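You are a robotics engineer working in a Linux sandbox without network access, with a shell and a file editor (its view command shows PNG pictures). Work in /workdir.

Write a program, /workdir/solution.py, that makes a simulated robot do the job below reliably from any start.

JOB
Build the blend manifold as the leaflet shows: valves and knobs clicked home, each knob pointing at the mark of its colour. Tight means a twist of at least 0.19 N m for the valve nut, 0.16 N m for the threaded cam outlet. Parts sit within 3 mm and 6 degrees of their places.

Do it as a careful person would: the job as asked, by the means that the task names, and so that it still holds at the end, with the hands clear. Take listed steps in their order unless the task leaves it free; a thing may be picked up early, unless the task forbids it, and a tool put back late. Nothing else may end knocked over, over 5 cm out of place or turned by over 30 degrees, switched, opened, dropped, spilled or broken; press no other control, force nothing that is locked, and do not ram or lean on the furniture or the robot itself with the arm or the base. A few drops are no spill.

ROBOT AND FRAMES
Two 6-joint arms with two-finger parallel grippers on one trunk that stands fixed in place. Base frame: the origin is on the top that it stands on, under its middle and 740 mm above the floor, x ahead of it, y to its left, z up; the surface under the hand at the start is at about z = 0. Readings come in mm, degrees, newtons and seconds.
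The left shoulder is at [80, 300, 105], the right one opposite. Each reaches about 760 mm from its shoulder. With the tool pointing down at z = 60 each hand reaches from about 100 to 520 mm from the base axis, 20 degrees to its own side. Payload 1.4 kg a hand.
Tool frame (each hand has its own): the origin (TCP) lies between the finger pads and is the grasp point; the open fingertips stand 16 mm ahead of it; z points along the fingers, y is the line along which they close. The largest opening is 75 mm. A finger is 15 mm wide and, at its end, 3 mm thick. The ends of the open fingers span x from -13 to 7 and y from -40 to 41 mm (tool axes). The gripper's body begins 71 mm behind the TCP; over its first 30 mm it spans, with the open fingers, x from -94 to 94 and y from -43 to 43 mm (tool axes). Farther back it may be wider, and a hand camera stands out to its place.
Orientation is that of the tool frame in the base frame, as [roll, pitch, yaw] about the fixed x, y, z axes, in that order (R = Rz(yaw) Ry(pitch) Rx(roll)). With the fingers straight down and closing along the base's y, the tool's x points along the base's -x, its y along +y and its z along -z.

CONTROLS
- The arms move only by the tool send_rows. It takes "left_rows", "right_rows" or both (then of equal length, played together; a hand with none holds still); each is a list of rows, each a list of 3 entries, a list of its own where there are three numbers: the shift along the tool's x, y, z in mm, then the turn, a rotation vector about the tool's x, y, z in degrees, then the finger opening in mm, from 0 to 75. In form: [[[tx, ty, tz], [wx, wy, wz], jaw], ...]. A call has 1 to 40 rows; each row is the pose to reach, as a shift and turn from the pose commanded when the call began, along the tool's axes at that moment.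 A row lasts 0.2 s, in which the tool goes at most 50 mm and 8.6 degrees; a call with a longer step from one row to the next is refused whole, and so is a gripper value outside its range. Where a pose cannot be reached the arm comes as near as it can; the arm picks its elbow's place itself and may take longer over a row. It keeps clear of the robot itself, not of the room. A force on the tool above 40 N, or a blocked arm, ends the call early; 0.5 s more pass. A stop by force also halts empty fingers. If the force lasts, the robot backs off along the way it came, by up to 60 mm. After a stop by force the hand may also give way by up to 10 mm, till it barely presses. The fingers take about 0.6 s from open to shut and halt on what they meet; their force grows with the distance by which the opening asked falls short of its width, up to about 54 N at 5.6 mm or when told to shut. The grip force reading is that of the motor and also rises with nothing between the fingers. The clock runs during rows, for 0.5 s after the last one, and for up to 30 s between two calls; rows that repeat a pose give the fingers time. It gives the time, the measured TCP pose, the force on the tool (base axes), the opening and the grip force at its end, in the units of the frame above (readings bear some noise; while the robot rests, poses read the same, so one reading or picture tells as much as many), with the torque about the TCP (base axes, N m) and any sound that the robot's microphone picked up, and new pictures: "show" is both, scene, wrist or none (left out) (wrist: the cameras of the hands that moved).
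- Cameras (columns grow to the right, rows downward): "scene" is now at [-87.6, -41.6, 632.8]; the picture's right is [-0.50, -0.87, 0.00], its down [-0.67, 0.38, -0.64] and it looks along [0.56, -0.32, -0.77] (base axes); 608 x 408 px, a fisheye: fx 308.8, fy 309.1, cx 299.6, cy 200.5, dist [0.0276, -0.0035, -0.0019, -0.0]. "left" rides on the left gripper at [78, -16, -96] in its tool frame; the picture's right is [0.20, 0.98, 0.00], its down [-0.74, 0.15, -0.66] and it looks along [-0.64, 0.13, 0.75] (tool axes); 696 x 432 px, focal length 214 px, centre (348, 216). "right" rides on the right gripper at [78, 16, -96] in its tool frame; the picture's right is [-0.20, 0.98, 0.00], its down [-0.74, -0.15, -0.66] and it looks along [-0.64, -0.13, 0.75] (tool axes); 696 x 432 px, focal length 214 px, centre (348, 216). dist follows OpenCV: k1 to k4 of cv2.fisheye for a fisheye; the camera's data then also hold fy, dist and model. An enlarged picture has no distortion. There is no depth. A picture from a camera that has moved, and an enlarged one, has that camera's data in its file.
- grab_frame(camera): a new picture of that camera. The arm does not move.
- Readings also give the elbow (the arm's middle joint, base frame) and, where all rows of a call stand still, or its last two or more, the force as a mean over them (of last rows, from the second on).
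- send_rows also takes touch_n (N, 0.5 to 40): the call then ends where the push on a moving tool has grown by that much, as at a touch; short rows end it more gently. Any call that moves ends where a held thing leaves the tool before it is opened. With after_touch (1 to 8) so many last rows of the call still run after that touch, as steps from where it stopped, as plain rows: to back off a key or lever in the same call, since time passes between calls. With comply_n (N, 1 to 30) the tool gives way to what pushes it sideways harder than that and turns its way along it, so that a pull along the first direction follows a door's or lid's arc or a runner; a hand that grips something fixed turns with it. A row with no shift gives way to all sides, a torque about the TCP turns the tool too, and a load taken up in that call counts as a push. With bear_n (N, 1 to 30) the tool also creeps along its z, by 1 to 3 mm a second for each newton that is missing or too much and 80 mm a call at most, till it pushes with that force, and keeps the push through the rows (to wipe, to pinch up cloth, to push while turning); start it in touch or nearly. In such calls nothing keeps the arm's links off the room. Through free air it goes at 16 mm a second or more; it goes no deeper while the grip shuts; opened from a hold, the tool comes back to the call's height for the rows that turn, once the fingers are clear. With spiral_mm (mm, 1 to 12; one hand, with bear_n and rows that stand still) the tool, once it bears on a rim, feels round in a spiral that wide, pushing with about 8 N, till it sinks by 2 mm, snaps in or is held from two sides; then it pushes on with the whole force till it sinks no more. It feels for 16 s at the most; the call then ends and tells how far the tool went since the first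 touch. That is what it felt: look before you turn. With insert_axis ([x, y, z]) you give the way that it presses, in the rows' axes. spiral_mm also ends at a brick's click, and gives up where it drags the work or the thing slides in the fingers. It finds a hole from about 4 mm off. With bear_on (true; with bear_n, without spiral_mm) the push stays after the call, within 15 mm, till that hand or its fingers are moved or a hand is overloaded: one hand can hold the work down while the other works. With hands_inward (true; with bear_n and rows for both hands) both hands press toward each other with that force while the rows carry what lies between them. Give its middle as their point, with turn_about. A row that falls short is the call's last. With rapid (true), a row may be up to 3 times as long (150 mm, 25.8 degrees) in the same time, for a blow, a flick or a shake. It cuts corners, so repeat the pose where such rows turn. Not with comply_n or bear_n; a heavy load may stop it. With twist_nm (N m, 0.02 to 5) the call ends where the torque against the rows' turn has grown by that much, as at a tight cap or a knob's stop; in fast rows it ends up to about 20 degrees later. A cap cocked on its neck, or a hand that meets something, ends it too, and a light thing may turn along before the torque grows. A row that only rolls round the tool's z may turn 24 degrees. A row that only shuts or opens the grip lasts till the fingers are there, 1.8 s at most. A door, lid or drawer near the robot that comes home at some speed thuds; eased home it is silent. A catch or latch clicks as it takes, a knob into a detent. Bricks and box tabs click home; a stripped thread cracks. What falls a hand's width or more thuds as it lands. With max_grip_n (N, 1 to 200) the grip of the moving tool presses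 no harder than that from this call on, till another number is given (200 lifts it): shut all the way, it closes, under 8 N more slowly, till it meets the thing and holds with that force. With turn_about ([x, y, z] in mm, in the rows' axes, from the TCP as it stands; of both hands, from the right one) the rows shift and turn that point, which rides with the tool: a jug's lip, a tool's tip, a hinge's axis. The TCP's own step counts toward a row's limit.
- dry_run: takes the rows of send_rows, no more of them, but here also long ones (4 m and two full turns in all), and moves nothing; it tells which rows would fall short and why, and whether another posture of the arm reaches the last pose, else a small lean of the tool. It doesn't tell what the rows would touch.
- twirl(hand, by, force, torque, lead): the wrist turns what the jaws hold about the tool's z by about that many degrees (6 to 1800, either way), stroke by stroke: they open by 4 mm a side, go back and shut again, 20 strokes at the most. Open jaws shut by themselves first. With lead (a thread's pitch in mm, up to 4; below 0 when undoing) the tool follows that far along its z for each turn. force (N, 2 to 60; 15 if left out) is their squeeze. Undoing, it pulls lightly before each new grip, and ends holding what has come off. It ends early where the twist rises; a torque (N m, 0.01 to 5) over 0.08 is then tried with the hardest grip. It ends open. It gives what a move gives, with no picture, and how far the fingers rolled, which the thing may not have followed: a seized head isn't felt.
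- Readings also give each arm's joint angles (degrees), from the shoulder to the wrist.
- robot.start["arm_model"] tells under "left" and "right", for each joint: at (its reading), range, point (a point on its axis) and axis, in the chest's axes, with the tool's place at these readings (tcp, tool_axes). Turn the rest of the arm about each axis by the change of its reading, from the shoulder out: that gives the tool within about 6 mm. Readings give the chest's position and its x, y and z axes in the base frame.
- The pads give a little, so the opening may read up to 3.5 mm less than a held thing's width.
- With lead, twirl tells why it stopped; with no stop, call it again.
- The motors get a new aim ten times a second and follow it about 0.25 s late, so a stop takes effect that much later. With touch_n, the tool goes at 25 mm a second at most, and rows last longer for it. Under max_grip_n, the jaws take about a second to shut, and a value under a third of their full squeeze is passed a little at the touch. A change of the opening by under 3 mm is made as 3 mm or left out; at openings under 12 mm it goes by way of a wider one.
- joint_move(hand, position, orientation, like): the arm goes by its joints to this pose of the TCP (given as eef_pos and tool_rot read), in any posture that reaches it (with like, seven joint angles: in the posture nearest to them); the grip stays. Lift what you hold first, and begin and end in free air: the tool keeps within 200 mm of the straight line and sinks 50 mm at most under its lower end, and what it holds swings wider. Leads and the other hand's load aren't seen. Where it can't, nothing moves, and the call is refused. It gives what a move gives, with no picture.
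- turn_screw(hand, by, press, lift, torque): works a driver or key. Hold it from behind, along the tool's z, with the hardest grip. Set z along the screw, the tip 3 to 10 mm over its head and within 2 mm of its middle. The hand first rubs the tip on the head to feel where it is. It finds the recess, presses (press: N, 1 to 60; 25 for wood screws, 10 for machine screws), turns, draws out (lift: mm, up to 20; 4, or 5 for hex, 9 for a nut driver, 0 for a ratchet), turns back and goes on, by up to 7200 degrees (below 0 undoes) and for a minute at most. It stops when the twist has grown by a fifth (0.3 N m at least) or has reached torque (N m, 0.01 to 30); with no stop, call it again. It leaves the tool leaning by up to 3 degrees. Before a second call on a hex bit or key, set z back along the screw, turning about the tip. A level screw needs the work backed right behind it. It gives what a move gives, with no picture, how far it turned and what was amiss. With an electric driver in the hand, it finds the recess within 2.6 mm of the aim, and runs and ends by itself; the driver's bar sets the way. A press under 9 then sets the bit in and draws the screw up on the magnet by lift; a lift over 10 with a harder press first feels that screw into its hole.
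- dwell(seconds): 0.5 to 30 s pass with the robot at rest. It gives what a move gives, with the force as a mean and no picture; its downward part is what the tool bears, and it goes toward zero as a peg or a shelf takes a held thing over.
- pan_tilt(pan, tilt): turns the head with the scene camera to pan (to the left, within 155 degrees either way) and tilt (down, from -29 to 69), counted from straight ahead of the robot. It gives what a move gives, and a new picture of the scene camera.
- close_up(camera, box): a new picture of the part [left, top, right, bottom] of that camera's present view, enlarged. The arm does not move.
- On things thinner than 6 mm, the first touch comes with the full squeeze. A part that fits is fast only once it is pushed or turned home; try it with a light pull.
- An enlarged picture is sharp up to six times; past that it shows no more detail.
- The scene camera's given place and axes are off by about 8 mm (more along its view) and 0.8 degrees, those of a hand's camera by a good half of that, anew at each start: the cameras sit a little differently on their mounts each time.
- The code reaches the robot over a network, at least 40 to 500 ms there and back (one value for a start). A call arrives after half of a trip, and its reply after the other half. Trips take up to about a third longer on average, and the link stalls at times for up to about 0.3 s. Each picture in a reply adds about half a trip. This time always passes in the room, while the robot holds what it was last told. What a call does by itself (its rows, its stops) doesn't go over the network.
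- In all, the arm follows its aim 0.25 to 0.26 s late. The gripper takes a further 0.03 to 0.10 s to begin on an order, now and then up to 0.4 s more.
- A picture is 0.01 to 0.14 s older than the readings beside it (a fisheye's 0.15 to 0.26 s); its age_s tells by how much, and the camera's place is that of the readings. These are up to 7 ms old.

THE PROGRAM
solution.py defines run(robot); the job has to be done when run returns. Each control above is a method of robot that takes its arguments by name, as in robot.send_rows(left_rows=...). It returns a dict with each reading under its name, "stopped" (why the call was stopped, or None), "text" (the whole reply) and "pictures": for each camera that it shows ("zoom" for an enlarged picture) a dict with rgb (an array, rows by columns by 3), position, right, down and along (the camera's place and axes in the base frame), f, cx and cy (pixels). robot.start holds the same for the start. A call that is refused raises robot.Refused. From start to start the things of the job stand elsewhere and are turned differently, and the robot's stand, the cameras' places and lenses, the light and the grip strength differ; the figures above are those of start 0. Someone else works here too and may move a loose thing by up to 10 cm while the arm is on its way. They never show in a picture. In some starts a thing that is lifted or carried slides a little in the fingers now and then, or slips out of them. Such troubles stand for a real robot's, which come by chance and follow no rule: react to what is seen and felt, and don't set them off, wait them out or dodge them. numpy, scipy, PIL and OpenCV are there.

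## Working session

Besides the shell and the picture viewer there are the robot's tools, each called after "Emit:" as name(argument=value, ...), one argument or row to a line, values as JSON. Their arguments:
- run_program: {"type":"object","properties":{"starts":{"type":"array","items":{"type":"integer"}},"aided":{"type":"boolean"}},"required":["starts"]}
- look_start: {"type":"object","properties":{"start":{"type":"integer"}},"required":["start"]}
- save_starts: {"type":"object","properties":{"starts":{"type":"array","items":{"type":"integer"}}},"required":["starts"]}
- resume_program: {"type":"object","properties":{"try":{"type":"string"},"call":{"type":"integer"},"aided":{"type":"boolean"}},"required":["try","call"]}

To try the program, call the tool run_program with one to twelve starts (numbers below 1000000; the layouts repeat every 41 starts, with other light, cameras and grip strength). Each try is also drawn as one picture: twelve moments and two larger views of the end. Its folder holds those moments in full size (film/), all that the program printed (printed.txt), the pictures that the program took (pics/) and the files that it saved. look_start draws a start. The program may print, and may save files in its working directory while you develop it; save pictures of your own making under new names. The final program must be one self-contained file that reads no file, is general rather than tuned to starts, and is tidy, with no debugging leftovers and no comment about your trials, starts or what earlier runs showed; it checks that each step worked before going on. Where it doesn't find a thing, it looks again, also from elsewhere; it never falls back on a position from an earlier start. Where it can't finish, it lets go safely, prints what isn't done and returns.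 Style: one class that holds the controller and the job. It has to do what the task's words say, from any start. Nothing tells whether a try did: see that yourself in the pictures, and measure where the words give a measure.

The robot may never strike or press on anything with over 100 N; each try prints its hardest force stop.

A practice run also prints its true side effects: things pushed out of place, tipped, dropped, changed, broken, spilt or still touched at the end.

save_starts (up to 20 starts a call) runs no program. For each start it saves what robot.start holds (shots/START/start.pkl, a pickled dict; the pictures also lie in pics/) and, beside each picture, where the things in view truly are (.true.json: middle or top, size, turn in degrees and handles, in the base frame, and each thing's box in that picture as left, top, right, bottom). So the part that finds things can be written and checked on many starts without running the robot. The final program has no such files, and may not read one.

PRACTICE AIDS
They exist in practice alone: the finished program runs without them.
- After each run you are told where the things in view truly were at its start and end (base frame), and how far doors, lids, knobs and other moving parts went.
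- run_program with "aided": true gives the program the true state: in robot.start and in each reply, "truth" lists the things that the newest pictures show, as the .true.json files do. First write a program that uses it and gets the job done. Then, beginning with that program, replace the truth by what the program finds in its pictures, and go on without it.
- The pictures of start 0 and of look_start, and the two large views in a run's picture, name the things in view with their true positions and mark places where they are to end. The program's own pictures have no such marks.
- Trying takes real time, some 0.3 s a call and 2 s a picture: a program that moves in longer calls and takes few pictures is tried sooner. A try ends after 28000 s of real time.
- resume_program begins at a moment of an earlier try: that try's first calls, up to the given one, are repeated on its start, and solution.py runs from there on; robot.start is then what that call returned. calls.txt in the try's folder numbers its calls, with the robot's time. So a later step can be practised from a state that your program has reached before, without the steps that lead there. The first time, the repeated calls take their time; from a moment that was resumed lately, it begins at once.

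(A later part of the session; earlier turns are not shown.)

```bash
cd /workdir; cat > mont.py <<'EOF'
import sys
from PIL import Image
def mont(files,out,cols=3,size=None):
    ims=[Image.open(f).convert('RGB') for f in files]
    if size: ims=[i.resize((size,int(i.height*size/i.width)),Image.LANCZOS) for i in ims]
    w=max(i.width for i in ims);h=max(i.height for i in ims)
    rows=(len(ims)+cols-1)//cols
    M=Image.new('RGB',(w*cols,h*rows))
    for k,i in enumerate(ims): M.paste(i,((k%cols)*w,(k//cols)*h))
    M.save(out)
if __name__=='__main__':
    mont(sys.argv[4:],sys.argv[1],int(sys.argv[2]),int(sys.argv[3]))
EOF
python3 mont.py m1.png 3 0 shots/{1,2,3,4,5,6,7,8,9}/pics/000_scene.png
python3 - <<'EOF'
import json,pickle
for s in range(20):
    t=json.load(open(f'shots/{s}/pics/000_scene.true.json'))['things']
    p=pickle.load(open(f'shots/{s}/start.pkl','rb'))
    print(s,p['left_eef_pos'],p['right_eef_pos'],p['head pan, tilt'],p['chest position'],p['pictures']['scene']['position'])
    print('   ','; '.join(f"{x['name'].replace('metering ','').replace('manifold parts ','').replace('threaded cam ','').replace('valve nut','nut').replace('check ','')} {[int(v) for v in x['centre']]} y{x['yaw']:.0f} t{x['tilt']}" for x in sorted(t,key=lambda x:x['name'])))
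EOF
```

```text
0 [399.0, 297.2, 124.0] [292.0, -432.9, 131.1] [-29.8, 50.2] [-0.1, 0.1, 105.1] [-87.6 -41.6 632.8]
    blue knob [281, -708, 10] y76 t0; ball [476, 63, 8] y-139 t0; green knob [340, -527, 10] y165 t0; leaflet [581, -203, 133] y-90 t0; board [253, 111, 9] y-95 t0; valve [304, 201, 14] y130 t90; valve [411, 132, 14] y-174 t90; valve [301, 74, 23] y-61 t90; outlet [391, 203, 14] y97 t96; nut [337, -437, 9] y37 t0; nut [423, -329, 9] y15 t0; nut [242, -505, 9] y-99 t0; yellow knob [194, -427, 10] y56 t0
1 [399.0, 297.8, 135.0] [219.4, -508.8, 132.1] [-13.8, 68.8] [0.0, 0.1, 104.9] [-102.   -14.2  609.5]
    blue knob [474, -649, 10] y-72 t0; ball [469, 109, 8] y-34 t0; ball [479, -218, 8] y141 t0; green knob [192, -601, 10] y106 t0; board [330, 45, 9] y-90 t0; valve [418, 141, 14] y65 t90; valve [425, 79, 14] y-13 t90; valve [479, -55, 12] y-88 t110; outlet [237, 131, 14] y-32 t96; nut [454, -550, 9] y38 t0; nut [160, -724, 9] y-14 t0; yellow knob [367, -589, 10] y26 t0
2 [399.4, 296.9, 118.7] [398.8, -298.1, 131.1] [-22.3, 58.9] [0.1, 0.3, 105.0] [-92.1 -27.8 620.9]
    blue knob [276, -647, 10] y-68 t0; ball [472, 177, 8] y-136 t0; ball [288, 203, 22] y12 t0; ball [464, -46, 8] y-146 t0; green knob [369, -456, 10] y-174 t0; leaflet [631, -131, 133] y-87 t0; board [325, 160, 9] y-89 t0; valve [322, 151, 23] y-114 t90; valve [461, 72, 14] y87 t90; valve [362, 31, 16] y170 t71; outlet [74, 141, 14] y99 t96; nut [200, -333, 9] y-88 t0; nut [466, -494, 9] y-95 t0; yellow knob [439, -376, 10] y-142 t0
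3 [398.8, 297.2, 134.9] [397.3, -297.9, 131.3] [-38.6, 67.3] [-0.1, 0.0, 104.9] [-111.6  -38.6  611. ]
    blue knob [494, -495, 10] y3 t0; ball [212, 217, 8] y148 t0; ball [510, 191, 8] y-131 t0; green knob [458, -405, 10] y27 t0; leaflet [618, -109, 133] y-89 t0; board [322, 181, 9] y-111 t0; valve [299, 214, 23] y160 t90; valve [467, 147, 14] y-55 t90; valve [446, 1, 14] y23 t90; outlet [460, -236, 14] y36 t96; nut [378, -491, 9] y-87 t0; nut [221, -251, 9] y-165 t0; nut [262, -630, 9] y119 t0; yellow knob [422, -335, 10] y-157 t0
4 [398.2, 297.3, 131.6] [399.0, -297.6, 130.8] [4.2, 68.8] [-0.1, -0.0, 105.1] [-100.5    4.4  609.4]
    blue knob [190, -534, 10] y-129 t0; ball [428, 139, 17] y17 t149; ball [438, -46, 8] y60 t0; ball [374, -72, 8] y135 t0; green knob [421, -467, 10] y52 t0; leaflet [595, -95, 133] y-93 t0; board [388, 159, 9] y-95 t0; valve [201, 225, 14] y2 t90; valve [432, 182, 20] y34 t110; valve [218, 44, 14] y-1 t90; outlet [251, 296, 14] y-15 t96; nut [553, -395, 9] y-126 t0; nut [368, -344, 9] y35 t0; nut [510, -521, 9] y-55 t0; yellow knob [470, -363, 10] y-43 t0
5 [396.9, 296.9, 131.9] [268.2, -466.1, 131.0] [-23.9, 39.3] [-0.0, -0.1, 104.9] [-74.5 -37.8 649.6]
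    blue knob [563, -583, 10] y119 t0; ball [464, 44, 8] y-35 t62; ball [490, 54, 8] y176 t0; green knob [397, -472, 10] y-9 t0; board [294, 81, 9] y-100 t0; valve [313, 262, 12] y12 t110; valve [414, 3, 12] y-147 t110; valve [248, -40, 14] y-53 t90; outlet [485, 102, 14] y49 t96; nut [173, -412, 9] y-55 t0; nut [210, -331, 9] y45 t0; nut [322, -536, 9] y54 t0; yellow knob [472, -412, 10] y15 t0
6 [399.2, 297.4, 122.1] [399.7, -297.7, 131.0] [0.6, 65.3] [0.0, 0.0, 105.0] [-95.3   0.7 613.2]
    blue knob [334, -682, 10] y46 t0; ball [378, 56, 17] y45 t49; ball [439, -160, 8] y148 t0; green knob [407, -477, 10] y-105 t0; leaflet [638, -143, 133] y-91 t0; board [348, 63, 9] y-104 t0; valve [384, 196, 12] y88 t110; valve [225, 40, 14] y69 t90; valve [277, -81, 12] y128 t110; outlet [478, -252, 14] y-80 t96; nut [248, -293, 9] y-3 t0; nut [344, -542, 9] y76 t0; nut [471, -330, 9] y52 t0; yellow knob [231, -363, 10] y-118 t0
7 [398.3, 297.5, 132.1] [399.6, -297.5, 131.1] [-27.8, 58.1] [0.0, -0.1, 105.1] [-94.3 -34.6 621.8]
    blue knob [314, -666, 10] y-123 t0; ball [403, 162, 8] y-73 t0; ball [466, -106, 8] y-56 t0; green knob [370, -414, 10] y-108 t0; leaflet [602, -236, 133] y-90 t0; board [189, 110, 9] y-105 t0; valve [141, 192, 14] y13 t90; valve [272, 113, 14] y-173 t90; valve [291, 7, 11] y104 t110; outlet [406, -90, 14] y-130 t96; nut [329, -581, 9] y-74 t0; nut [214, -605, 9] y63 t0; yellow knob [419, -484, 10] y-125 t0
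8 [399.2, 297.8, 123.4] [397.1, -297.3, 131.3] [-30.7, 68.8] [0.1, 0.1, 104.9] [-108.7  -30.4  609.4]
    blue knob [502, -615, 10] y-165 t0; green knob [273, -565, 10] y-167 t0; leaflet [660, -277, 133] y-92 t0; board [330, 45, 9] y-90 t0; valve [358, 197, 11] y-124 t110; valve [258, -9, 16] y-131 t72; valve [348, -65, 12] y-17 t110; outlet [393, 211, 14] y-50 t96; nut [217, -285, 9] y-106 t0; nut [452, -420, 9] y94 t0; nut [235, -656, 9] y14 t0; yellow knob [515, -524, 10] y-64 t0
9 [398.4, 298.0, 132.1] [399.5, -297.8, 131.0] [-20.8, 43.3] [0.0, -0.2, 104.9] [-75.6 -32.1 643.3]
    blue knob [322, -432, 10] y-34 t0; ball [509, 18, 8] y176 t0; ball [506, -123, 8] y-114 t0; green knob [467, -382, 10] y53 t0; leaflet [650, -144, 133] y-92 t0; board [368, 162, 9] y-91 t0; valve [213, 175, 14] y-105 t90; valve [396, 162, 32] y89 t0; valve [326, 37, 14] y-164 t90; outlet [495, -46, 14] y17 t96; nut [459, -312, 9] y123 t0; nut [190, -346, 9] y-102 t0; nut [305, -525, 9] y58 t0; yellow knob [398, -374, 10] y87 t0
10 [397.6, 297.5, 132.1] [399.0, -297.5, 131.2] [4.2, 52.8] [-0.1, 0.0, 105.0] [-79.6   5.9 629. ]
    blue knob [401, -490, 10] y112 t0; green knob [380, -401, 10] y-83 t0; leaflet [579, -185, 133] y-80 t0; board [230, 169, 9] y-63 t0; valve [331, 309, 14] y-23 t90; valve [371, 220, 14] y-58 t90; valve [472, 165, 12] y138 t110; outlet [378, -37, 14] y32 t96; nut [154, -176, 9] y-149 t0; nut [174, -513, 9] y-72 t0; yellow knob [189, -274, 10] y-124 t0
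11 [399.3, 297.4, 121.6] [246.6, -486.2, 131.3] [1.2, 50.5] [0.0, 0.1, 105.1] [-76.9   1.8 632.3]
    ball [349, 186, 8] y40 t0; ball [257, -342, 8] y-105 t0; green knob [506, -578, 10] y144 t0; leaflet [650, -282, 133] y-87 t0; board [201, -7, 9] y-91 t0; valve [455, 104, 14] y-156 t90; valve [439, -5, 12] y-173 t110; valve [345, -9, 12] y-81 t110; outlet [483, -180, 14] y64 t96; nut [165, -435, 9] y-98 t0; nut [254, -742, 9] y-163 t0; nut [164, -358, 9] y98 t0; yellow knob [474, -459, 10] y58 t0
12 [400.0, 297.2, 116.1] [398.3, -297.5, 131.3] [-16.1, 56.0] [0.2, 0.0, 105.1] [-85.8 -21.5 624.3]
    blue knob [283, -689, 10] y81 t0; ball [430, 1, 8] y-120 t0; ball [380, -119, 8] y144 t0; green knob [306, -567, 10] y-9 t0; leaflet [592, -182, 133] y-91 t0; board [210, 82, 9] y-78 t0; valve [211, 176, 14] y-41 t90; valve [398, 151, 14] y-172 t90; valve [180, 53, 23] y-32 t90; outlet [426, -295, 14] y-59 t96; nut [195, -310, 9] y-162 t0; nut [122, -598, 9] y-70 t0; nut [201, -668, 9] y28 t0; yellow knob [285, -482, 10] y136 t0
13 [398.8, 297.3, 132.4] [397.3, -297.8, 131.4] [-14.0, 53.8] [0.1, -0.1, 105.0] [-82.9 -19.2 627.8]
    blue knob [184, -593, 10] y-56 t0; ball [486, 54, 8] y14 t0; ball [399, -164, 8] y59 t0; green knob [356, -569, 10] y96 t0; leaflet [595, -189, 133] y-86 t0; board [149, 62, 9] y-121 t0; valve [320, 235, 14] y118 t90; valve [401, 146, 14] y-126 t90; valve [240, -4, 12] y126 t110; outlet [201, -110, 14] y-118 t96; nut [453, -534, 9] y-154 t0; nut [207, -294, 9] y67 t0; nut [412, -428, 9] y125 t0
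14 [398.0, 297.1, 132.0] [398.7, -297.7, 131.0] [-12.3, 64.5] [0.0, -0.1, 104.9] [-95.7 -14.  614.1]
    blue knob [428, -567, 10] y-42 t0; ball [452, -99, 8] y-172 t0; ball [336, 217, 8] y74 t0; ball [424, -57, 8] y-62 t0; green knob [410, -464, 10] y-37 t0; leaflet [607, -278, 133] y-92 t0; board [238, 86, 9] y-93 t0; valve [234, 250, 12] y-81 t110; valve [364, 149, 11] y88 t110; valve [450, 83, 12] y-94 t110; outlet [373, -56, 14] y-4 t96; nut [170, -241, 9] y-150 t0; nut [251, -468, 9] y17 t0; nut [212, -364, 9] y56 t0; yellow knob [411, -332, 10] y-112 t0
15 [397.2, 297.3, 132.9] [398.2, -297.5, 131.1] [-13.8, 68.8] [-0.0, -0.0, 105.0] [-102.   -14.2  609.4]
    ball [157, 204, 8] y36 t0; green knob [690, -294, 10] y74 t0; leaflet [647, 10, 133] y-38 t0; board [211, 33, 9] y-44 t0; valve [238, 145, 11] y-38 t110; valve [274, 163, 14] y47 t90; valve [373, 131, 12] y-17 t110; outlet [384, 202, 14] y32 t96; nut [323, -329, 9] y167 t0; nut [689, -383, 9] y-140 t0; nut [393, -421, 9] y-38 t0; yellow knob [613, -216, 10] y26 t0
16 [398.2, 297.3, 132.1] [397.8, -297.4, 131.2] [-31.6, 40.0] [-0.0, -0.1, 105.1] [-80.8 -48.8 648.5]
    blue knob [182, -460, 10] y-159 t0; ball [381, 48, 8] y178 t107; ball [515, 152, 8] y-38 t0; ball [406, 241, 8] y35 t0; green knob [349, -373, 10] y91 t0; leaflet [606, -238, 133] y-87 t0; board [343, 128, 9] y-78 t0; valve [235, 165, 14] y-9 t90; valve [371, 133, 32] y102 t0; valve [329, 43, 18] y-94 t67; outlet [491, 74, 14] y69 t96; nut [236, -123, 9] y-51 t0; nut [428, -498, 9] y38 t0; nut [256, -371, 9] y-92 t0; yellow knob [449, -354, 10] y79 t0
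17 [398.3, 297.4, 126.0] [399.8, -297.3, 130.5] [-7.8, 60.6] [-0.1, -0.1, 105.1] [-89.6  -9.7 618.8]
    blue knob [346, -656, 10] y-69 t0; ball [458, 128, 8] y78 t0; ball [513, -99, 8] y-88 t0; green knob [528, -510, 10] y4 t0; leaflet [666, -209, 133] y-90 t0; board [234, 55, 9] y-112 t0; valve [523, 62, 14] y140 t90; valve [514, 3, 14] y-17 t90; valve [496, -159, 12] y-65 t110; outlet [547, 137, 14] y-20 t96; nut [359, -589, 9] y80 t0; nut [504, -328, 9] y123 t0; nut [107, -424, 9] y-37 t0; yellow knob [428, -494, 10] y-152 t0
18 [399.7, 297.4, 118.6] [398.0, -297.3, 130.8] [-9.6, 68.8] [0.0, 0.1, 105.0] [-101.2   -9.9  609.4]
    blue knob [290, -630, 10] y127 t0; ball [468, -79, 8] y142 t0; green knob [387, -462, 10] y177 t0; leaflet [596, -161, 133] y-91 t0; board [232, 119, 9] y-61 t0; valve [281, 159, 16] y40 t72; valve [426, 77, 14] y129 t90; valve [382, -59, 12] y-72 t110; outlet [434, 164, 14] y-57 t96; nut [237, -548, 9] y137 t0; nut [409, -233, 9] y-123 t0; nut [439, -358, 9] y28 t0; yellow knob [323, -487, 10] y138 t0
19 [397.7, 297.6, 132.7] [397.4, -297.8, 131.7] [-28.8, 62.1] [-0.1, -0.1, 105.1] [-99.4 -33.3 616.9]
    blue knob [294, -380, 10] y49 t0; ball [465, 67, 8] y-104 t0; ball [199, 307, 8] y113 t0; green knob [438, -337, 10] y38 t0; leaflet [604, -83, 133] y-92 t0; board [280, 195, 9] y-90 t0; valve [371, 315, 14] y-19 t90; valve [447, 194, 14] y-77 t90; valve [368, 120, 12] y-123 t110; outlet [434, 125, 14] y-149 t96; nut [441, -138, 9] y-163 t0; nut [404, -241, 9] y77 t0; nut [152, -480, 9] y-169 t0; yellow knob [231, -314, 10] y-89 t0
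```

View /workdir/m1.png

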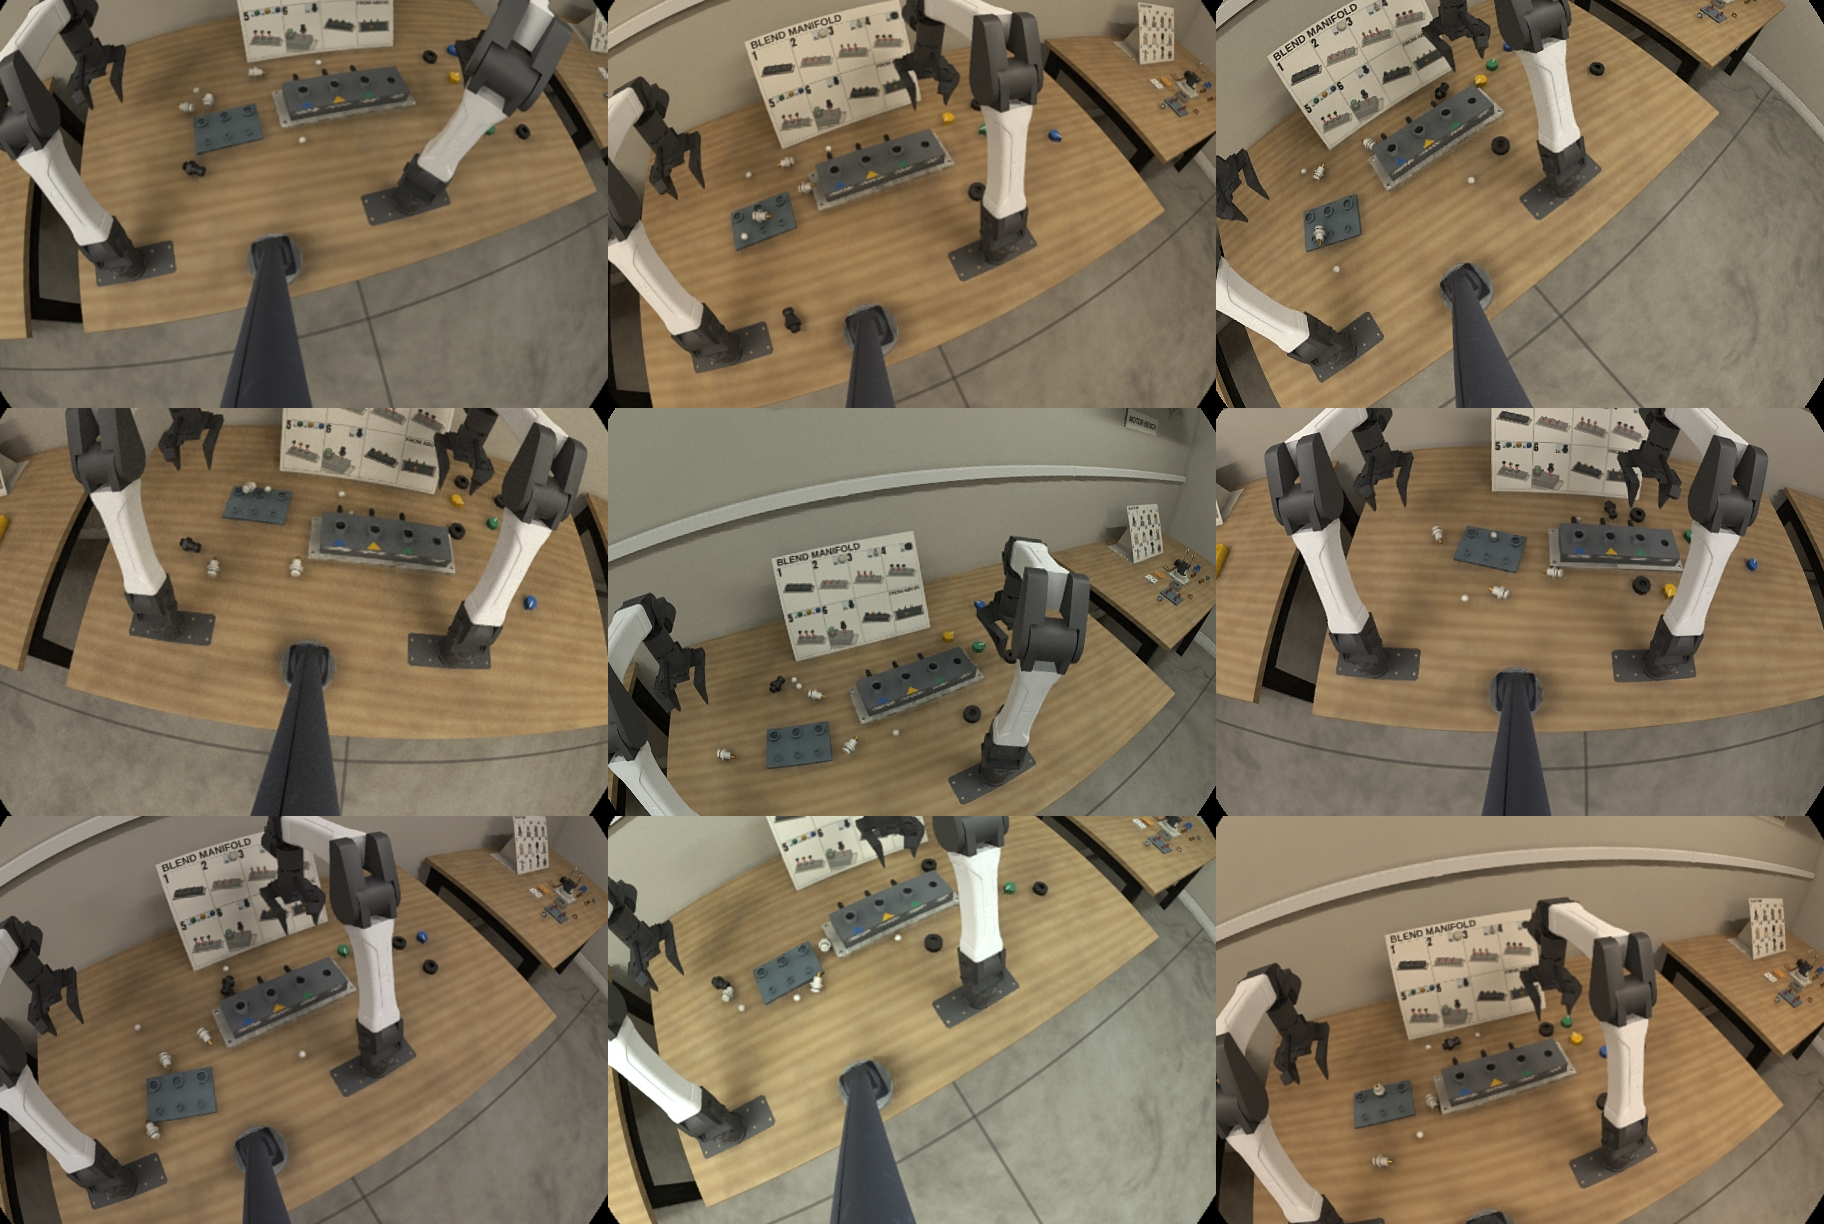

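```bash
cd /workdir; python3 mont.py m1.png 4 456 shots/{10,11,12,13,14,15,16,17,18,19,20,21,22,23,24,25,26,27,28,29}/pics/000_scene.png
python3 - <<'EOF'
import json,pickle
for s in range(20,30):
    t=json.load(open(f'shots/{s}/pics/000_scene.true.json'))['things']
    p=pickle.load(open(f'shots/{s}/start.pkl','rb'))
    print(s,p['left_eef_pos'],p['right_eef_pos'],p['head pan, tilt'])
    print('   ','; '.join(f"{x['name'].replace('metering ','').replace('manifold parts ','').replace('threaded cam ','').replace('valve nut','nut').replace('check ','').replace(' knob','')} {[int(v) for v in x['centre']]} y{x['yaw']:.0f} t{x['tilt']}" for x in sorted(t,key=lambda x:x['name'])))
for s in range(0,30,3):
    p=pickle.load(open(f'shots/{s}/start.pkl','rb'))
    print(s,[ (k,v['f'],v['cx'],v['cy'],v.get('dist')) for k,v in p['pictures'].items()])
EOF
```

```text
20 [398.0, 297.5, 134.3] [398.3, -297.7, 131.1] [-32.9, 46.5]
    blue [134, -591, 10] y-114 t0; ball [254, 164, 8] y-82 t0; ball [442, 141, 8] y75 t0; green [288, -518, 10] y114 t0; leaflet [583, -244, 133] y-97 t0; board [312, 89, 9] y-75 t0; valve [355, 237, 14] y172 t90; valve [400, 161, 12] y107 t110; valve [459, 28, 12] y-15 t110; outlet [116, 167, 14] y33 t96; nut [384, -138, 9] y-163 t0; nut [28, -483, 9] y-141 t0; nut [267, -432, 9] y-119 t0; yellow [399, -397, 10] y-147 t0
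21 [398.9, 297.6, 131.8] [398.6, -297.7, 131.1] [-22.4, 43.2]
    blue [188, -550, 10] y145 t0; ball [260, 118, 8] y118 t0; ball [460, -68, 8] y-167 t0; ball [519, 153, 8] y170 t0; green [294, -430, 10] y-135 t0; leaflet [641, -159, 133] y-92 t0; board [330, 145, 9] y-90 t0; valve [230, 209, 14] y-55 t90; valve [216, 150, 14] y-19 t90; valve [195, 41, 14] y162 t90; outlet [465, 37, 14] y67 t96; nut [489, -211, 9] y-119 t0; nut [353, -532, 9] y9 t0; nut [182, -156, 9] y-49 t0; yellow [412, -363, 10] y-151 t0
22 [398.5, 297.0, 131.5] [399.5, -297.3, 130.9] [-20.9, 63.9]
    blue [132, -661, 10] y75 t0; ball [362, -30, 8] y-114 t0; ball [379, -145, 8] y21 t0; green [25, -441, 10] y82 t0; leaflet [598, -309, 133] y-91 t0; board [167, -34, 9] y-57 t0; valve [97, 8, 21] y124 t111; valve [395, 28, 14] y39 t90; valve [200, -98, 20] y-135 t110; outlet [551, -38, 14] y165 t96; nut [230, -649, 9] y-159 t0; nut [483, -621, 9] y-156 t0; nut [407, -471, 9] y163 t0; yellow [264, -522, 10] y-25 t0
23 [398.4, 298.1, 132.1] [293.1, -431.7, 131.1] [2.8, 61.3]
    blue [275, -417, 10] y53 t0; ball [506, 178, 8] y-128 t0; ball [435, 115, 8] y-78 t0; leaflet [633, -188, 133] y-88 t0; board [260, 161, 9] y-123 t0; valve [409, 188, 12] y91 t110; valve [188, 189, 14] y142 t90; valve [174, 46, 12] y87 t110; outlet [222, -115, 14] y-105 t96; nut [527, -513, 9] y-68 t0; nut [184, -309, 9] y27 t0; nut [231, -210, 9] y-122 t0; yellow [489, -406, 10] y18 t0
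24 [398.8, 296.9, 124.1] [399.1, -297.8, 130.9] [8.0, 53.5]
    blue [719, -342, 10] y-19 t0; ball [356, 127, 8] y-66 t0; green [631, -332, 10] y168 t0; leaflet [666, -5, 133] y-43 t0; board [189, 69, 9] y-46 t0; valve [238, 192, 14] y47 t90; valve [306, 159, 14] y78 t90; valve [311, 34, 12] y108 t110; outlet [370, 49, 14] y36 t96; nut [437, -311, 9] y40 t0; nut [609, -535, 9] y9 t0; nut [380, -355, 9] y-84 t0; yellow [589, -144, 10] y-169 t0
25 [398.9, 297.1, 119.5] [400.0, -297.8, 131.0] [-35.1, 60.5]
    blue [392, -621, 10] y31 t0; ball [387, 198, 8] y-129 t0; green [180, -547, 10] y111 t0; leaflet [611, -173, 133] y-89 t0; board [390, 83, 9] y-80 t0; valve [329, 172, 12] y160 t110; valve [363, 103, 20] y-6 t110; valve [407, 45, 23] y-12 t90; outlet [212, 191, 14] y24 t96; nut [121, -104, 9] y155 t0; nut [437, -318, 9] y124 t0; yellow [430, -439, 10] y29 t0
26 [398.1, 297.2, 135.5] [399.3, -297.5, 131.0] [-30.3, 67.4]
    blue [294, -577, 10] y-64 t0; ball [463, 83, 8] y-106 t0; ball [514, -260, 8] y-5 t0; green [340, -477, 10] y-168 t0; leaflet [656, -250, 133] y-91 t0; board [208, -53, 9] y-103 t0; valve [408, 163, 14] y-8 t90; valve [105, -40, 12] y52 t110; valve [186, -115, 23] y-106 t90; outlet [450, 15, 14] y116 t96; nut [156, -551, 9] y-113 t0; nut [229, -316, 9] y47 t0; nut [387, -712, 9] y-29 t0; yellow [454, -471, 10] y-132 t0
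27 [397.3, 296.7, 132.5] [398.0, -297.1, 131.0] [3.0, 43.4]
    blue [463, -585, 10] y84 t0; ball [430, 66, 8] y-82 t0; ball [488, 0, 8] y19 t0; ball [480, 88, 8] y-68 t0; green [418, -494, 10] y-177 t0; leaflet [654, -297, 133] y-93 t0; board [250, 53, 9] y-87 t0; valve [278, 177, 14] y23 t90; valve [417, 115, 14] y-115 t90; valve [314, -37, 12] y-46 t110; outlet [422, -83, 14] y10 t96; nut [210, -216, 9] y115 t0; nut [309, -595, 9] y55 t0; nut [165, -326, 9] y48 t0; yellow [491, -442, 10] y80 t0
28 [399.4, 297.1, 123.9] [398.5, -297.4, 131.0] [-15.8, 38.7]
    blue [342, -683, 10] y-77 t0; ball [212, 12, 8] y69 t0; ball [436, 13, 8] y-106 t0; green [384, -471, 10] y-166 t0; leaflet [604, -248, 133] y-88 t0; board [235, 127, 9] y-82 t0; valve [363, 161, 14] y-124 t90; valve [263, 131, 32] y98 t0; valve [469, 74, 14] y-91 t90; outlet [454, -34, 14] y87 t96; nut [173, -188, 9] y22 t0; nut [210, -632, 9] y130 t0; yellow [459, -430, 10] y-86 t0
29 [399.6, 297.0, 112.0] [399.3, -297.8, 130.7] [-27.9, 49.8]
    blue [327, -552, 10] y-67 t0; ball [310, 222, 8] y43 t0; green [442, -568, 10] y-94 t0; leaflet [606, -143, 133] y-88 t0; board [234, 87, 9] y-104 t0; valve [351, 102, 11] y120 t110; valve [387, 122, 14] y61 t90; valve [411, -25, 12] y-105 t110; outlet [425, 169, 14] y101 t96; nut [444, -325, 9] y71 t0; nut [184, -313, 9] y-94 t0; nut [112, -506, 9] y37 t0
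0 [('scene', 308.8, 299.6, 200.5, array([ 0.0276, -0.0035, -0.0019, -0.    ])), ('right', 213.6, 348.0, 216.0, None), ('left', 213.6, 348.0, 216.0, None)]
3 [('scene', 308.8, 299.6, 200.5, array([ 0.0276, -0.0035, -0.0019, -0.    ])), ('right', 213.6, 348.0, 216.0, None), ('left', 213.6, 348.0, 216.0, None)]
6 [('scene', 308.8, 299.6, 200.5, array([ 0.0276, -0.0035, -0.0019, -0.    ])), ('right', 213.6, 348.0, 216.0, None), ('left', 213.6, 348.0, 216.0, None)]
9 [('scene', 308.8, 299.6, 200.5, array([ 0.0276, -0.0035, -0.0019, -0.    ])), ('right', 213.6, 348.0, 216.0, None), ('left', 213.6, 348.0, 216.0, None)]
12 [('scene', 308.8, 299.6, 200.5, array([ 0.0276, -0.0035, -0.0019, -0.    ])), ('right', 213.6, 348.0, 216.0, None), ('left', 213.6, 348.0, 216.0, None)]
15 [('scene', 308.8, 299.6, 200.5, array([ 0.0276, -0.0035, -0.0019, -0.    ])), ('right', 213.6, 348.0, 216.0, None), ('left', 213.6, 348.0, 216.0, None)]
18 [('scene', 308.8, 299.6, 200.5, array([ 0.0276, -0.0035, -0.0019, -0.    ])), ('right', 213.6, 348.0, 216.0, None), ('left', 213.6, 348.0, 216.0, None)]
21 [('scene', 308.8, 299.6, 200.5, array([ 0.0276, -0.0035, -0.0019, -0.    ])), ('right', 213.6, 348.0, 216.0, None), ('left', 213.6, 348.0, 216.0, None)]
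24 [('scene', 308.8, 299.6, 200.5, array([ 0.0276, -0.0035, -0.0019, -0.    ])), ('right', 213.6, 348.0, 216.0, None), ('left', 213.6, 348.0, 216.0, None)]
27 [('scene', 308.8, 299.6, 200.5, array([ 0.0276, -0.0035, -0.0019, -0.    ])), ('right', 213.6, 348.0, 216.0, None), ('left', 213.6, 348.0, 216.0, None)]
```

View /workdir/m1.png

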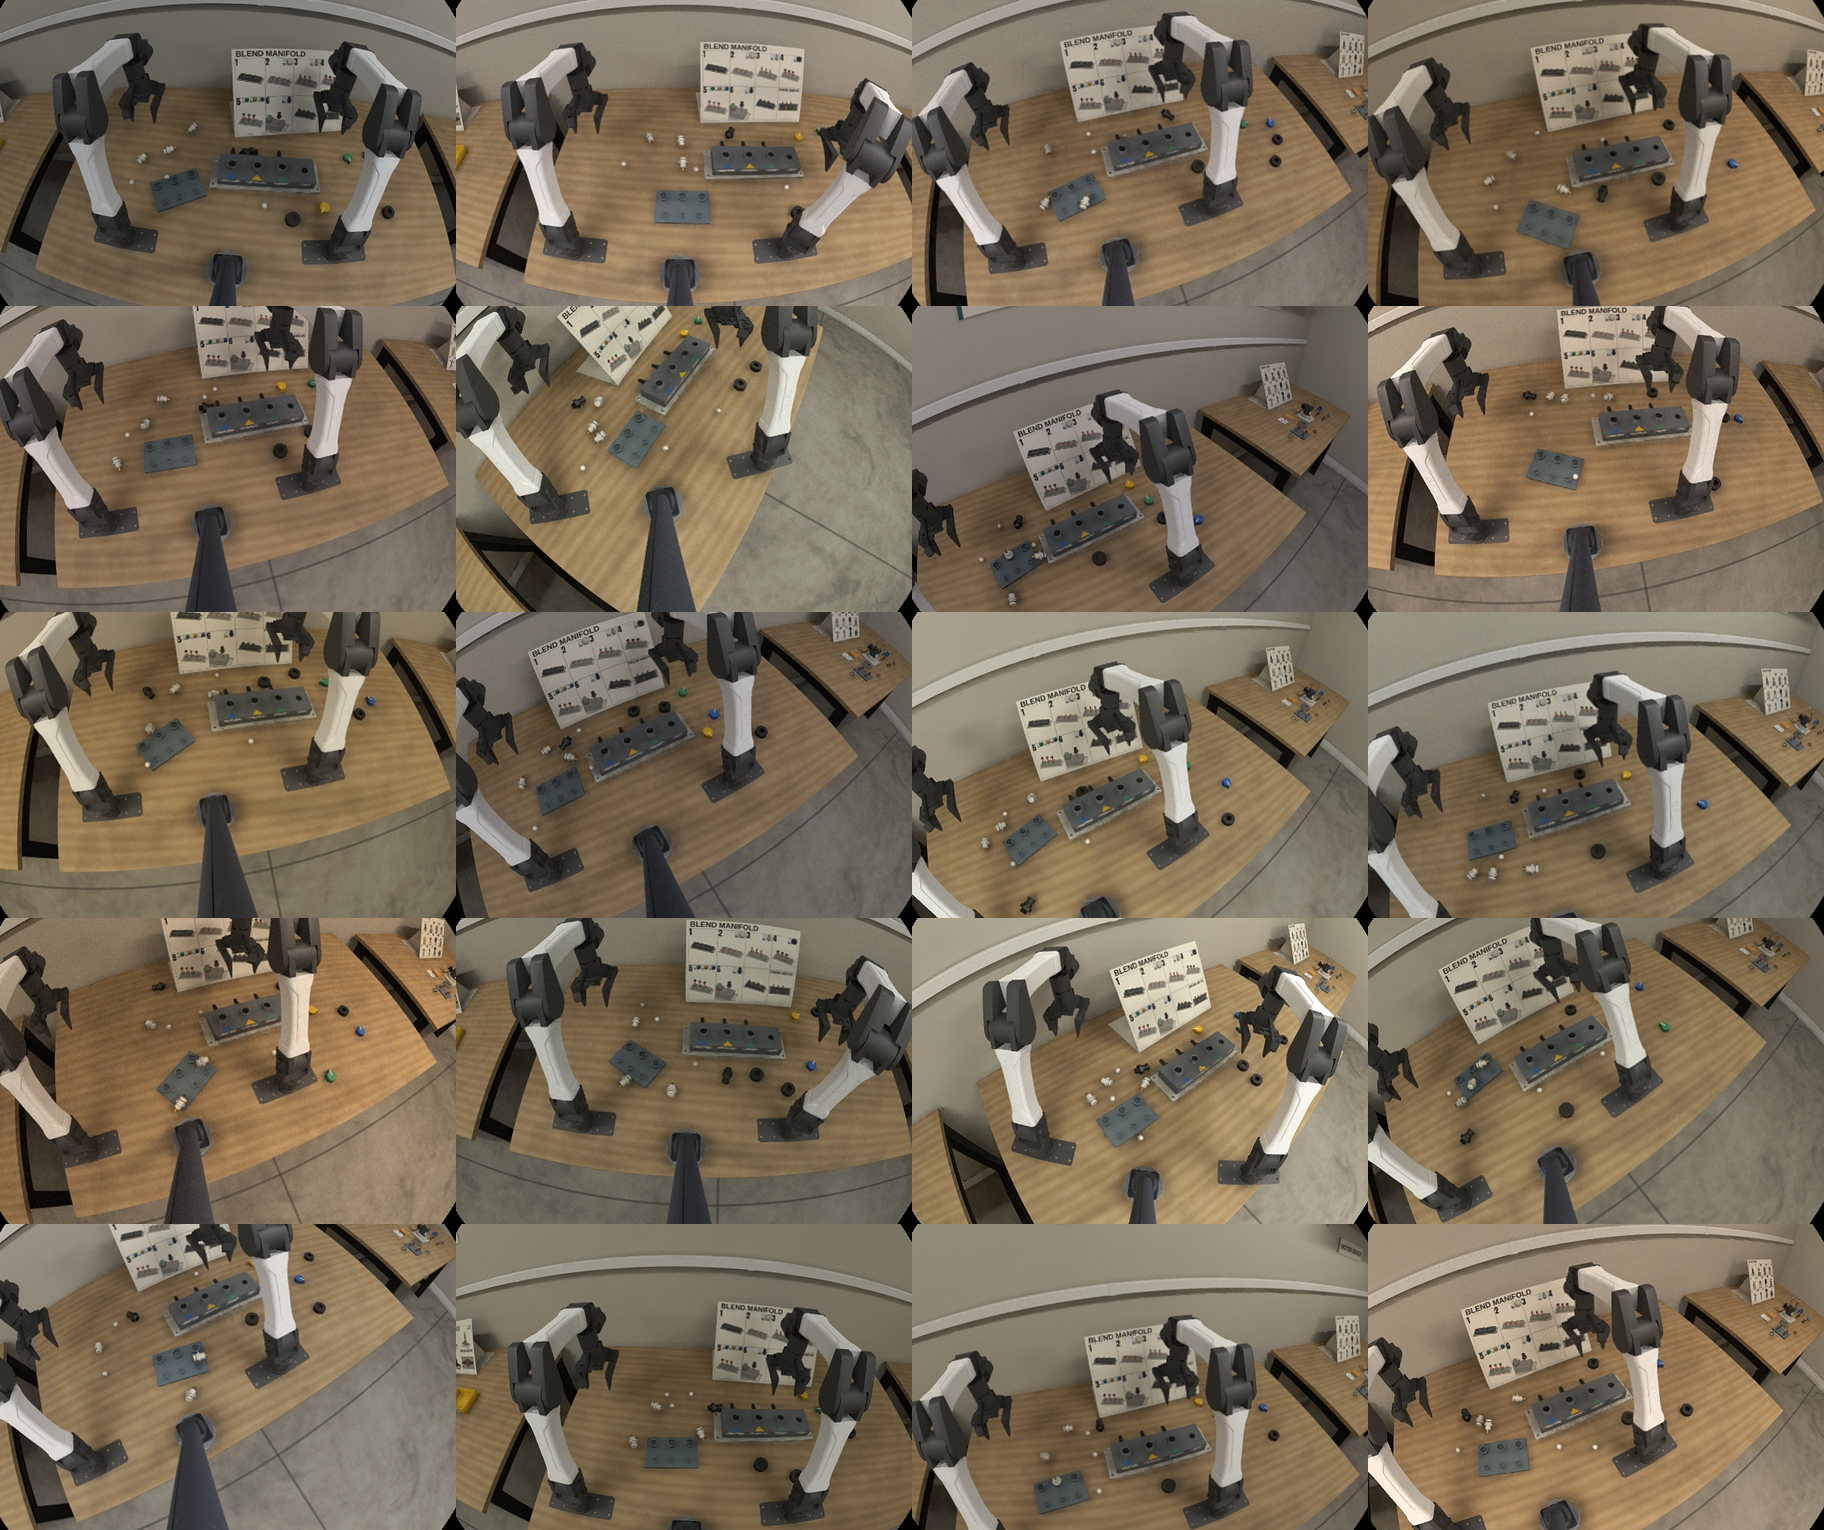

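```bash
cd /workdir; cat > solution.py <<'EOF'
import numpy as np, pickle, os, sys, time
def show(r,h):
    print('   ',r['time_s'],r[h+'_eef_pos'],r[h+'_tool_rot'],r[h+'_contact_force'],r[h+'_joint angles'],r['stopped'])
def run(robot):
    print(os.getcwd(), os.listdir('.'), os.path.exists('/workdir/mont.py'), [a for a in dir(robot) if not a.startswith('_')], sys.version)
    t=time.time()
    r=robot.joint_move(hand='left',position=[380,200,140],orientation=[180,0,180]); print(r['text'], time.time()-t)
    r=robot.dwell(seconds=2); show(r,'left')
    r=robot.dry_run(left_rows=[[[0,0,0],[0,0,0],75],[[-600,0,0],[0,0,0],75]]); print(r)
    for ax in range(3):
        for d in [1,1,1,1,2,2,2,2,-2,-2,-2,-2,-2,-2]:
            v=[0,0,0]; v[ax]=d
            r=robot.send_rows(left_rows=[[v,[0,0,0],75]]); print(v,end=''); show(r,'left')
    print(r['text'],time.time()-t)
    r=robot.close_up(camera='left',box=[200,0,400,150]); print(r['text'],r['pictures']['zoom']['rgb'].shape,r['pictures']['zoom']['f'],time.time()-t)
    r=robot.close_up(camera='left',box=[290,130,390,200]); print(r['text'],r['pictures']['zoom']['rgb'].shape,r['pictures']['zoom']['f'],time.time()-t)
    r=robot.grab_frame(camera='left'); print(r['text'],time.time()-t)
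EOF
```

```text
(no output)
```

Emit:
run_program(
  starts=[0],
  aided=true,
)

```text
start 0: the program ran to its end; ended at 49 s after 48 calls; force stops 0; side effects: none; picture: runs/004_start0/film.png
truly, at the start (base frame, mm): check ball middle [476.0, 63.0, 8.0], turned -139.0 degrees; metering valve middle [304.0, 201.0, 14.0], turned 130.0 degrees; valve nut middle [337.0, -437.0, 9.0], turned 37.0 degrees; blue knob middle [281.0, -708.0, 10.0], turned 76.0 degrees; metering valve middle [411.0, 132.0, 14.0], turned -174.0 degrees; valve nut middle [423.0, -329.0, 9.0], turned 15.0 degrees; yellow knob middle [194.0, -427.0, 10.0], turned 56.0 degrees; metering valve middle [301.0, 74.0, 23.0], turned -61.0 degrees; valve nut middle [242.0, -505.0, 9.0], turned -99.0 degrees; green knob middle [340.0, -527.0, 10.0], turned 165.0 degrees; threaded cam outlet middle [391.0, 203.0, 14.0], turned 97.0 degrees; manifold parts board middle [253.0, 111.0, 9.0], turned -95.0 degrees; leaflet middle [581.0, -203.0, 133.0], turned -90.0 degrees
truly, at the end (base frame, mm): check ball middle [388.0, -2.0, 8.0], turned 64.0 degrees; check ball middle [476.0, 63.0, 8.0], turned -139.0 degrees; metering valve middle [304.0, 201.0, 14.0], turned 130.0 degrees; valve nut middle [337.0, -437.0, 9.0], turned 37.0 degrees; blue knob middle [281.0, -708.0, 10.0], turned 76.0 degrees; metering valve middle [411.0, 132.0, 14.0], turned -174.0 degrees; valve nut middle [423.0, -329.0, 9.0], turned 15.0 degrees; yellow knob middle [194.0, -427.0, 10.0], turned 56.0 degrees; metering valve middle [301.0, 74.0, 23.0], turned -61.0 degrees; valve nut middle [242.0, -505.0, 9.0], turned -99.0 degrees; green knob middle [340.0, -527.0, 10.0], turned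 165.0 degrees; threaded cam outlet middle [391.0, 203.0, 14.0], turned 97.0 degrees; manifold parts board middle [253.0, 111.0, 9.0], turned -95.0 degrees; leaflet middle [581.0, -203.0, 133.0], turned -90.0 degrees
    35.9 [378.7, 199.6, 138.6] [-179.7, -0.3, 179.8] [0.2, 0.2, 1.3] [15.3, 24.0, 0.0, 72.4, 83.8, 89.6, 15.1] None
[0, 0, 1]    36.9 [379.2, 199.9, 137.4] [-179.7, -0.3, 179.8] [-0.2, 0.0, 1.7] [15.3, 24.0, 0.0, 72.6, 83.6, 89.6, 15.1] None
[0, 0, 2]    37.9 [379.6, 199.8, 135.5] [-179.7, -0.3, 179.8] [0.6, 0.4, 0.2] [15.3, 24.0, 0.0, 73.0, 83.1, 89.6, 15.1] None
[0, 0, 2]    38.9 [379.1, 200.1, 132.9] [-179.7, -0.4, 179.9] [1.5, -0.2, -0.1] [15.2, 24.0, 0.0, 73.8, 82.6, 89.6, 15.1] None
[0, 0, 2]    39.9 [379.4, 199.4, 131.0] [-179.7, -0.4, 179.8] [0.9, -0.1, 1.8] [15.3, 24.0, 0.0, 74.2, 82.2, 89.6, 15.1] None
[0, 0, 2]    40.9 [379.0, 200.0, 128.2] [-179.8, -0.5, 179.9] [2.6, -0.1, 1.3] [15.3, 24.0, 0.0, 74.8, 81.6, 89.6, 15.1] None
[0, 0, -2]    41.9 [380.2, 199.9, 129.8] [-179.7, -0.2, 179.9] [-2.1, 0.6, -1.5] [15.3, 24.0, 0.0, 74.4, 81.8, 89.6, 15.1] None
[0, 0, -2]    42.9 [380.4, 199.0, 131.6] [-179.6, -0.1, 179.8] [-1.5, 0.1, -0.8] [15.3, 24.0, 0.0, 74.0, 82.0, 89.6, 15.2] None
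[0, 0, -2]    44.0 [380.3, 198.8, 134.3] [-179.6, -0.1, 179.8] [-3.0, 0.7, -0.8] [15.4, 24.0, 0.0, 73.3, 82.6, 89.6, 15.2] None
[0, 0, -2]    45.0 [380.1, 198.9, 136.2] [-179.6, -0.1, 179.8] [-1.5, 0.1, -1.0] [15.4, 24.0, 0.0, 72.9, 83.1, 89.6, 15.2] None
[0, 0, -2]    46.0 [380.7, 198.6, 138.4] [-179.6, 0.1, 179.8] [-2.8, 1.0, -1.8] [15.4, 24.1, 0.0, 72.2, 83.5, 89.6, 15.2] None
[0, 0, -2]    47.0 [380.7, 199.0, 139.5] [-179.6, 0.0, 179.9] [-4.4, 0.8, -2.1] [15.4, 24.1, 0.0, 71.9, 83.9, 89.6, 15.2] None
time_s: 47.0
left_eef_pos: [380.7, 199.0, 139.5]
left_tool_rot: [-179.6, 0.0, 179.9]
left_contact_force: [-4.4, 0.8, -2.1]
left_torque: [-0.03, 0.0, 0.01]
left_width: 75.0
left_gripper_force: 0.0
left_joint angles: [15.4, 24.1, 0.0, 71.9, 83.9, 89.6, 15.2]
left_elbow: [183.2, 266.0, 346.1]
right_eef_pos: [291.9, -432.9, 131.0]
right_tool_rot: [-179.9, -0.2, 179.7]
right_contact_force: [-0.1, 0.1, 0.2]
right_torque: [0.02, 0.02, -0.01]
right_width: 75.0
right_gripper_force: 0.1
right_joint angles: [-25.6, 7.6, 0.0, 95.1, 77.4, 90.2, -25.3]
right_elbow: [110.2, -323.9, 366.9]
left joints allow a turn about the tool's z of: [140.0, -100.0]
chest position: [-0.1, 0.1, 105.1]
chest axes: [[1.0, 0.0, 0.0], [0.0, 1.0, 0.0], [0.0, 0.0, 1.0]]
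head pan, tilt: [-29.8, 50.2] 26.234766721725464
2.88 times; it has an f, cx and cy of its own (432, 696, 3) 615.1 26.861629486083984
6.17 times; it has an f, cx and cy of its own (432, 696, 3) 1318.0 27.49669051170349
taken 28.087862968444824
```

```bash
cd /workdir; cat runs/002*/printed.txt | cut -c1-900
```

```text
cat: 'runs/002*/printed.txt': No such file or directory
```

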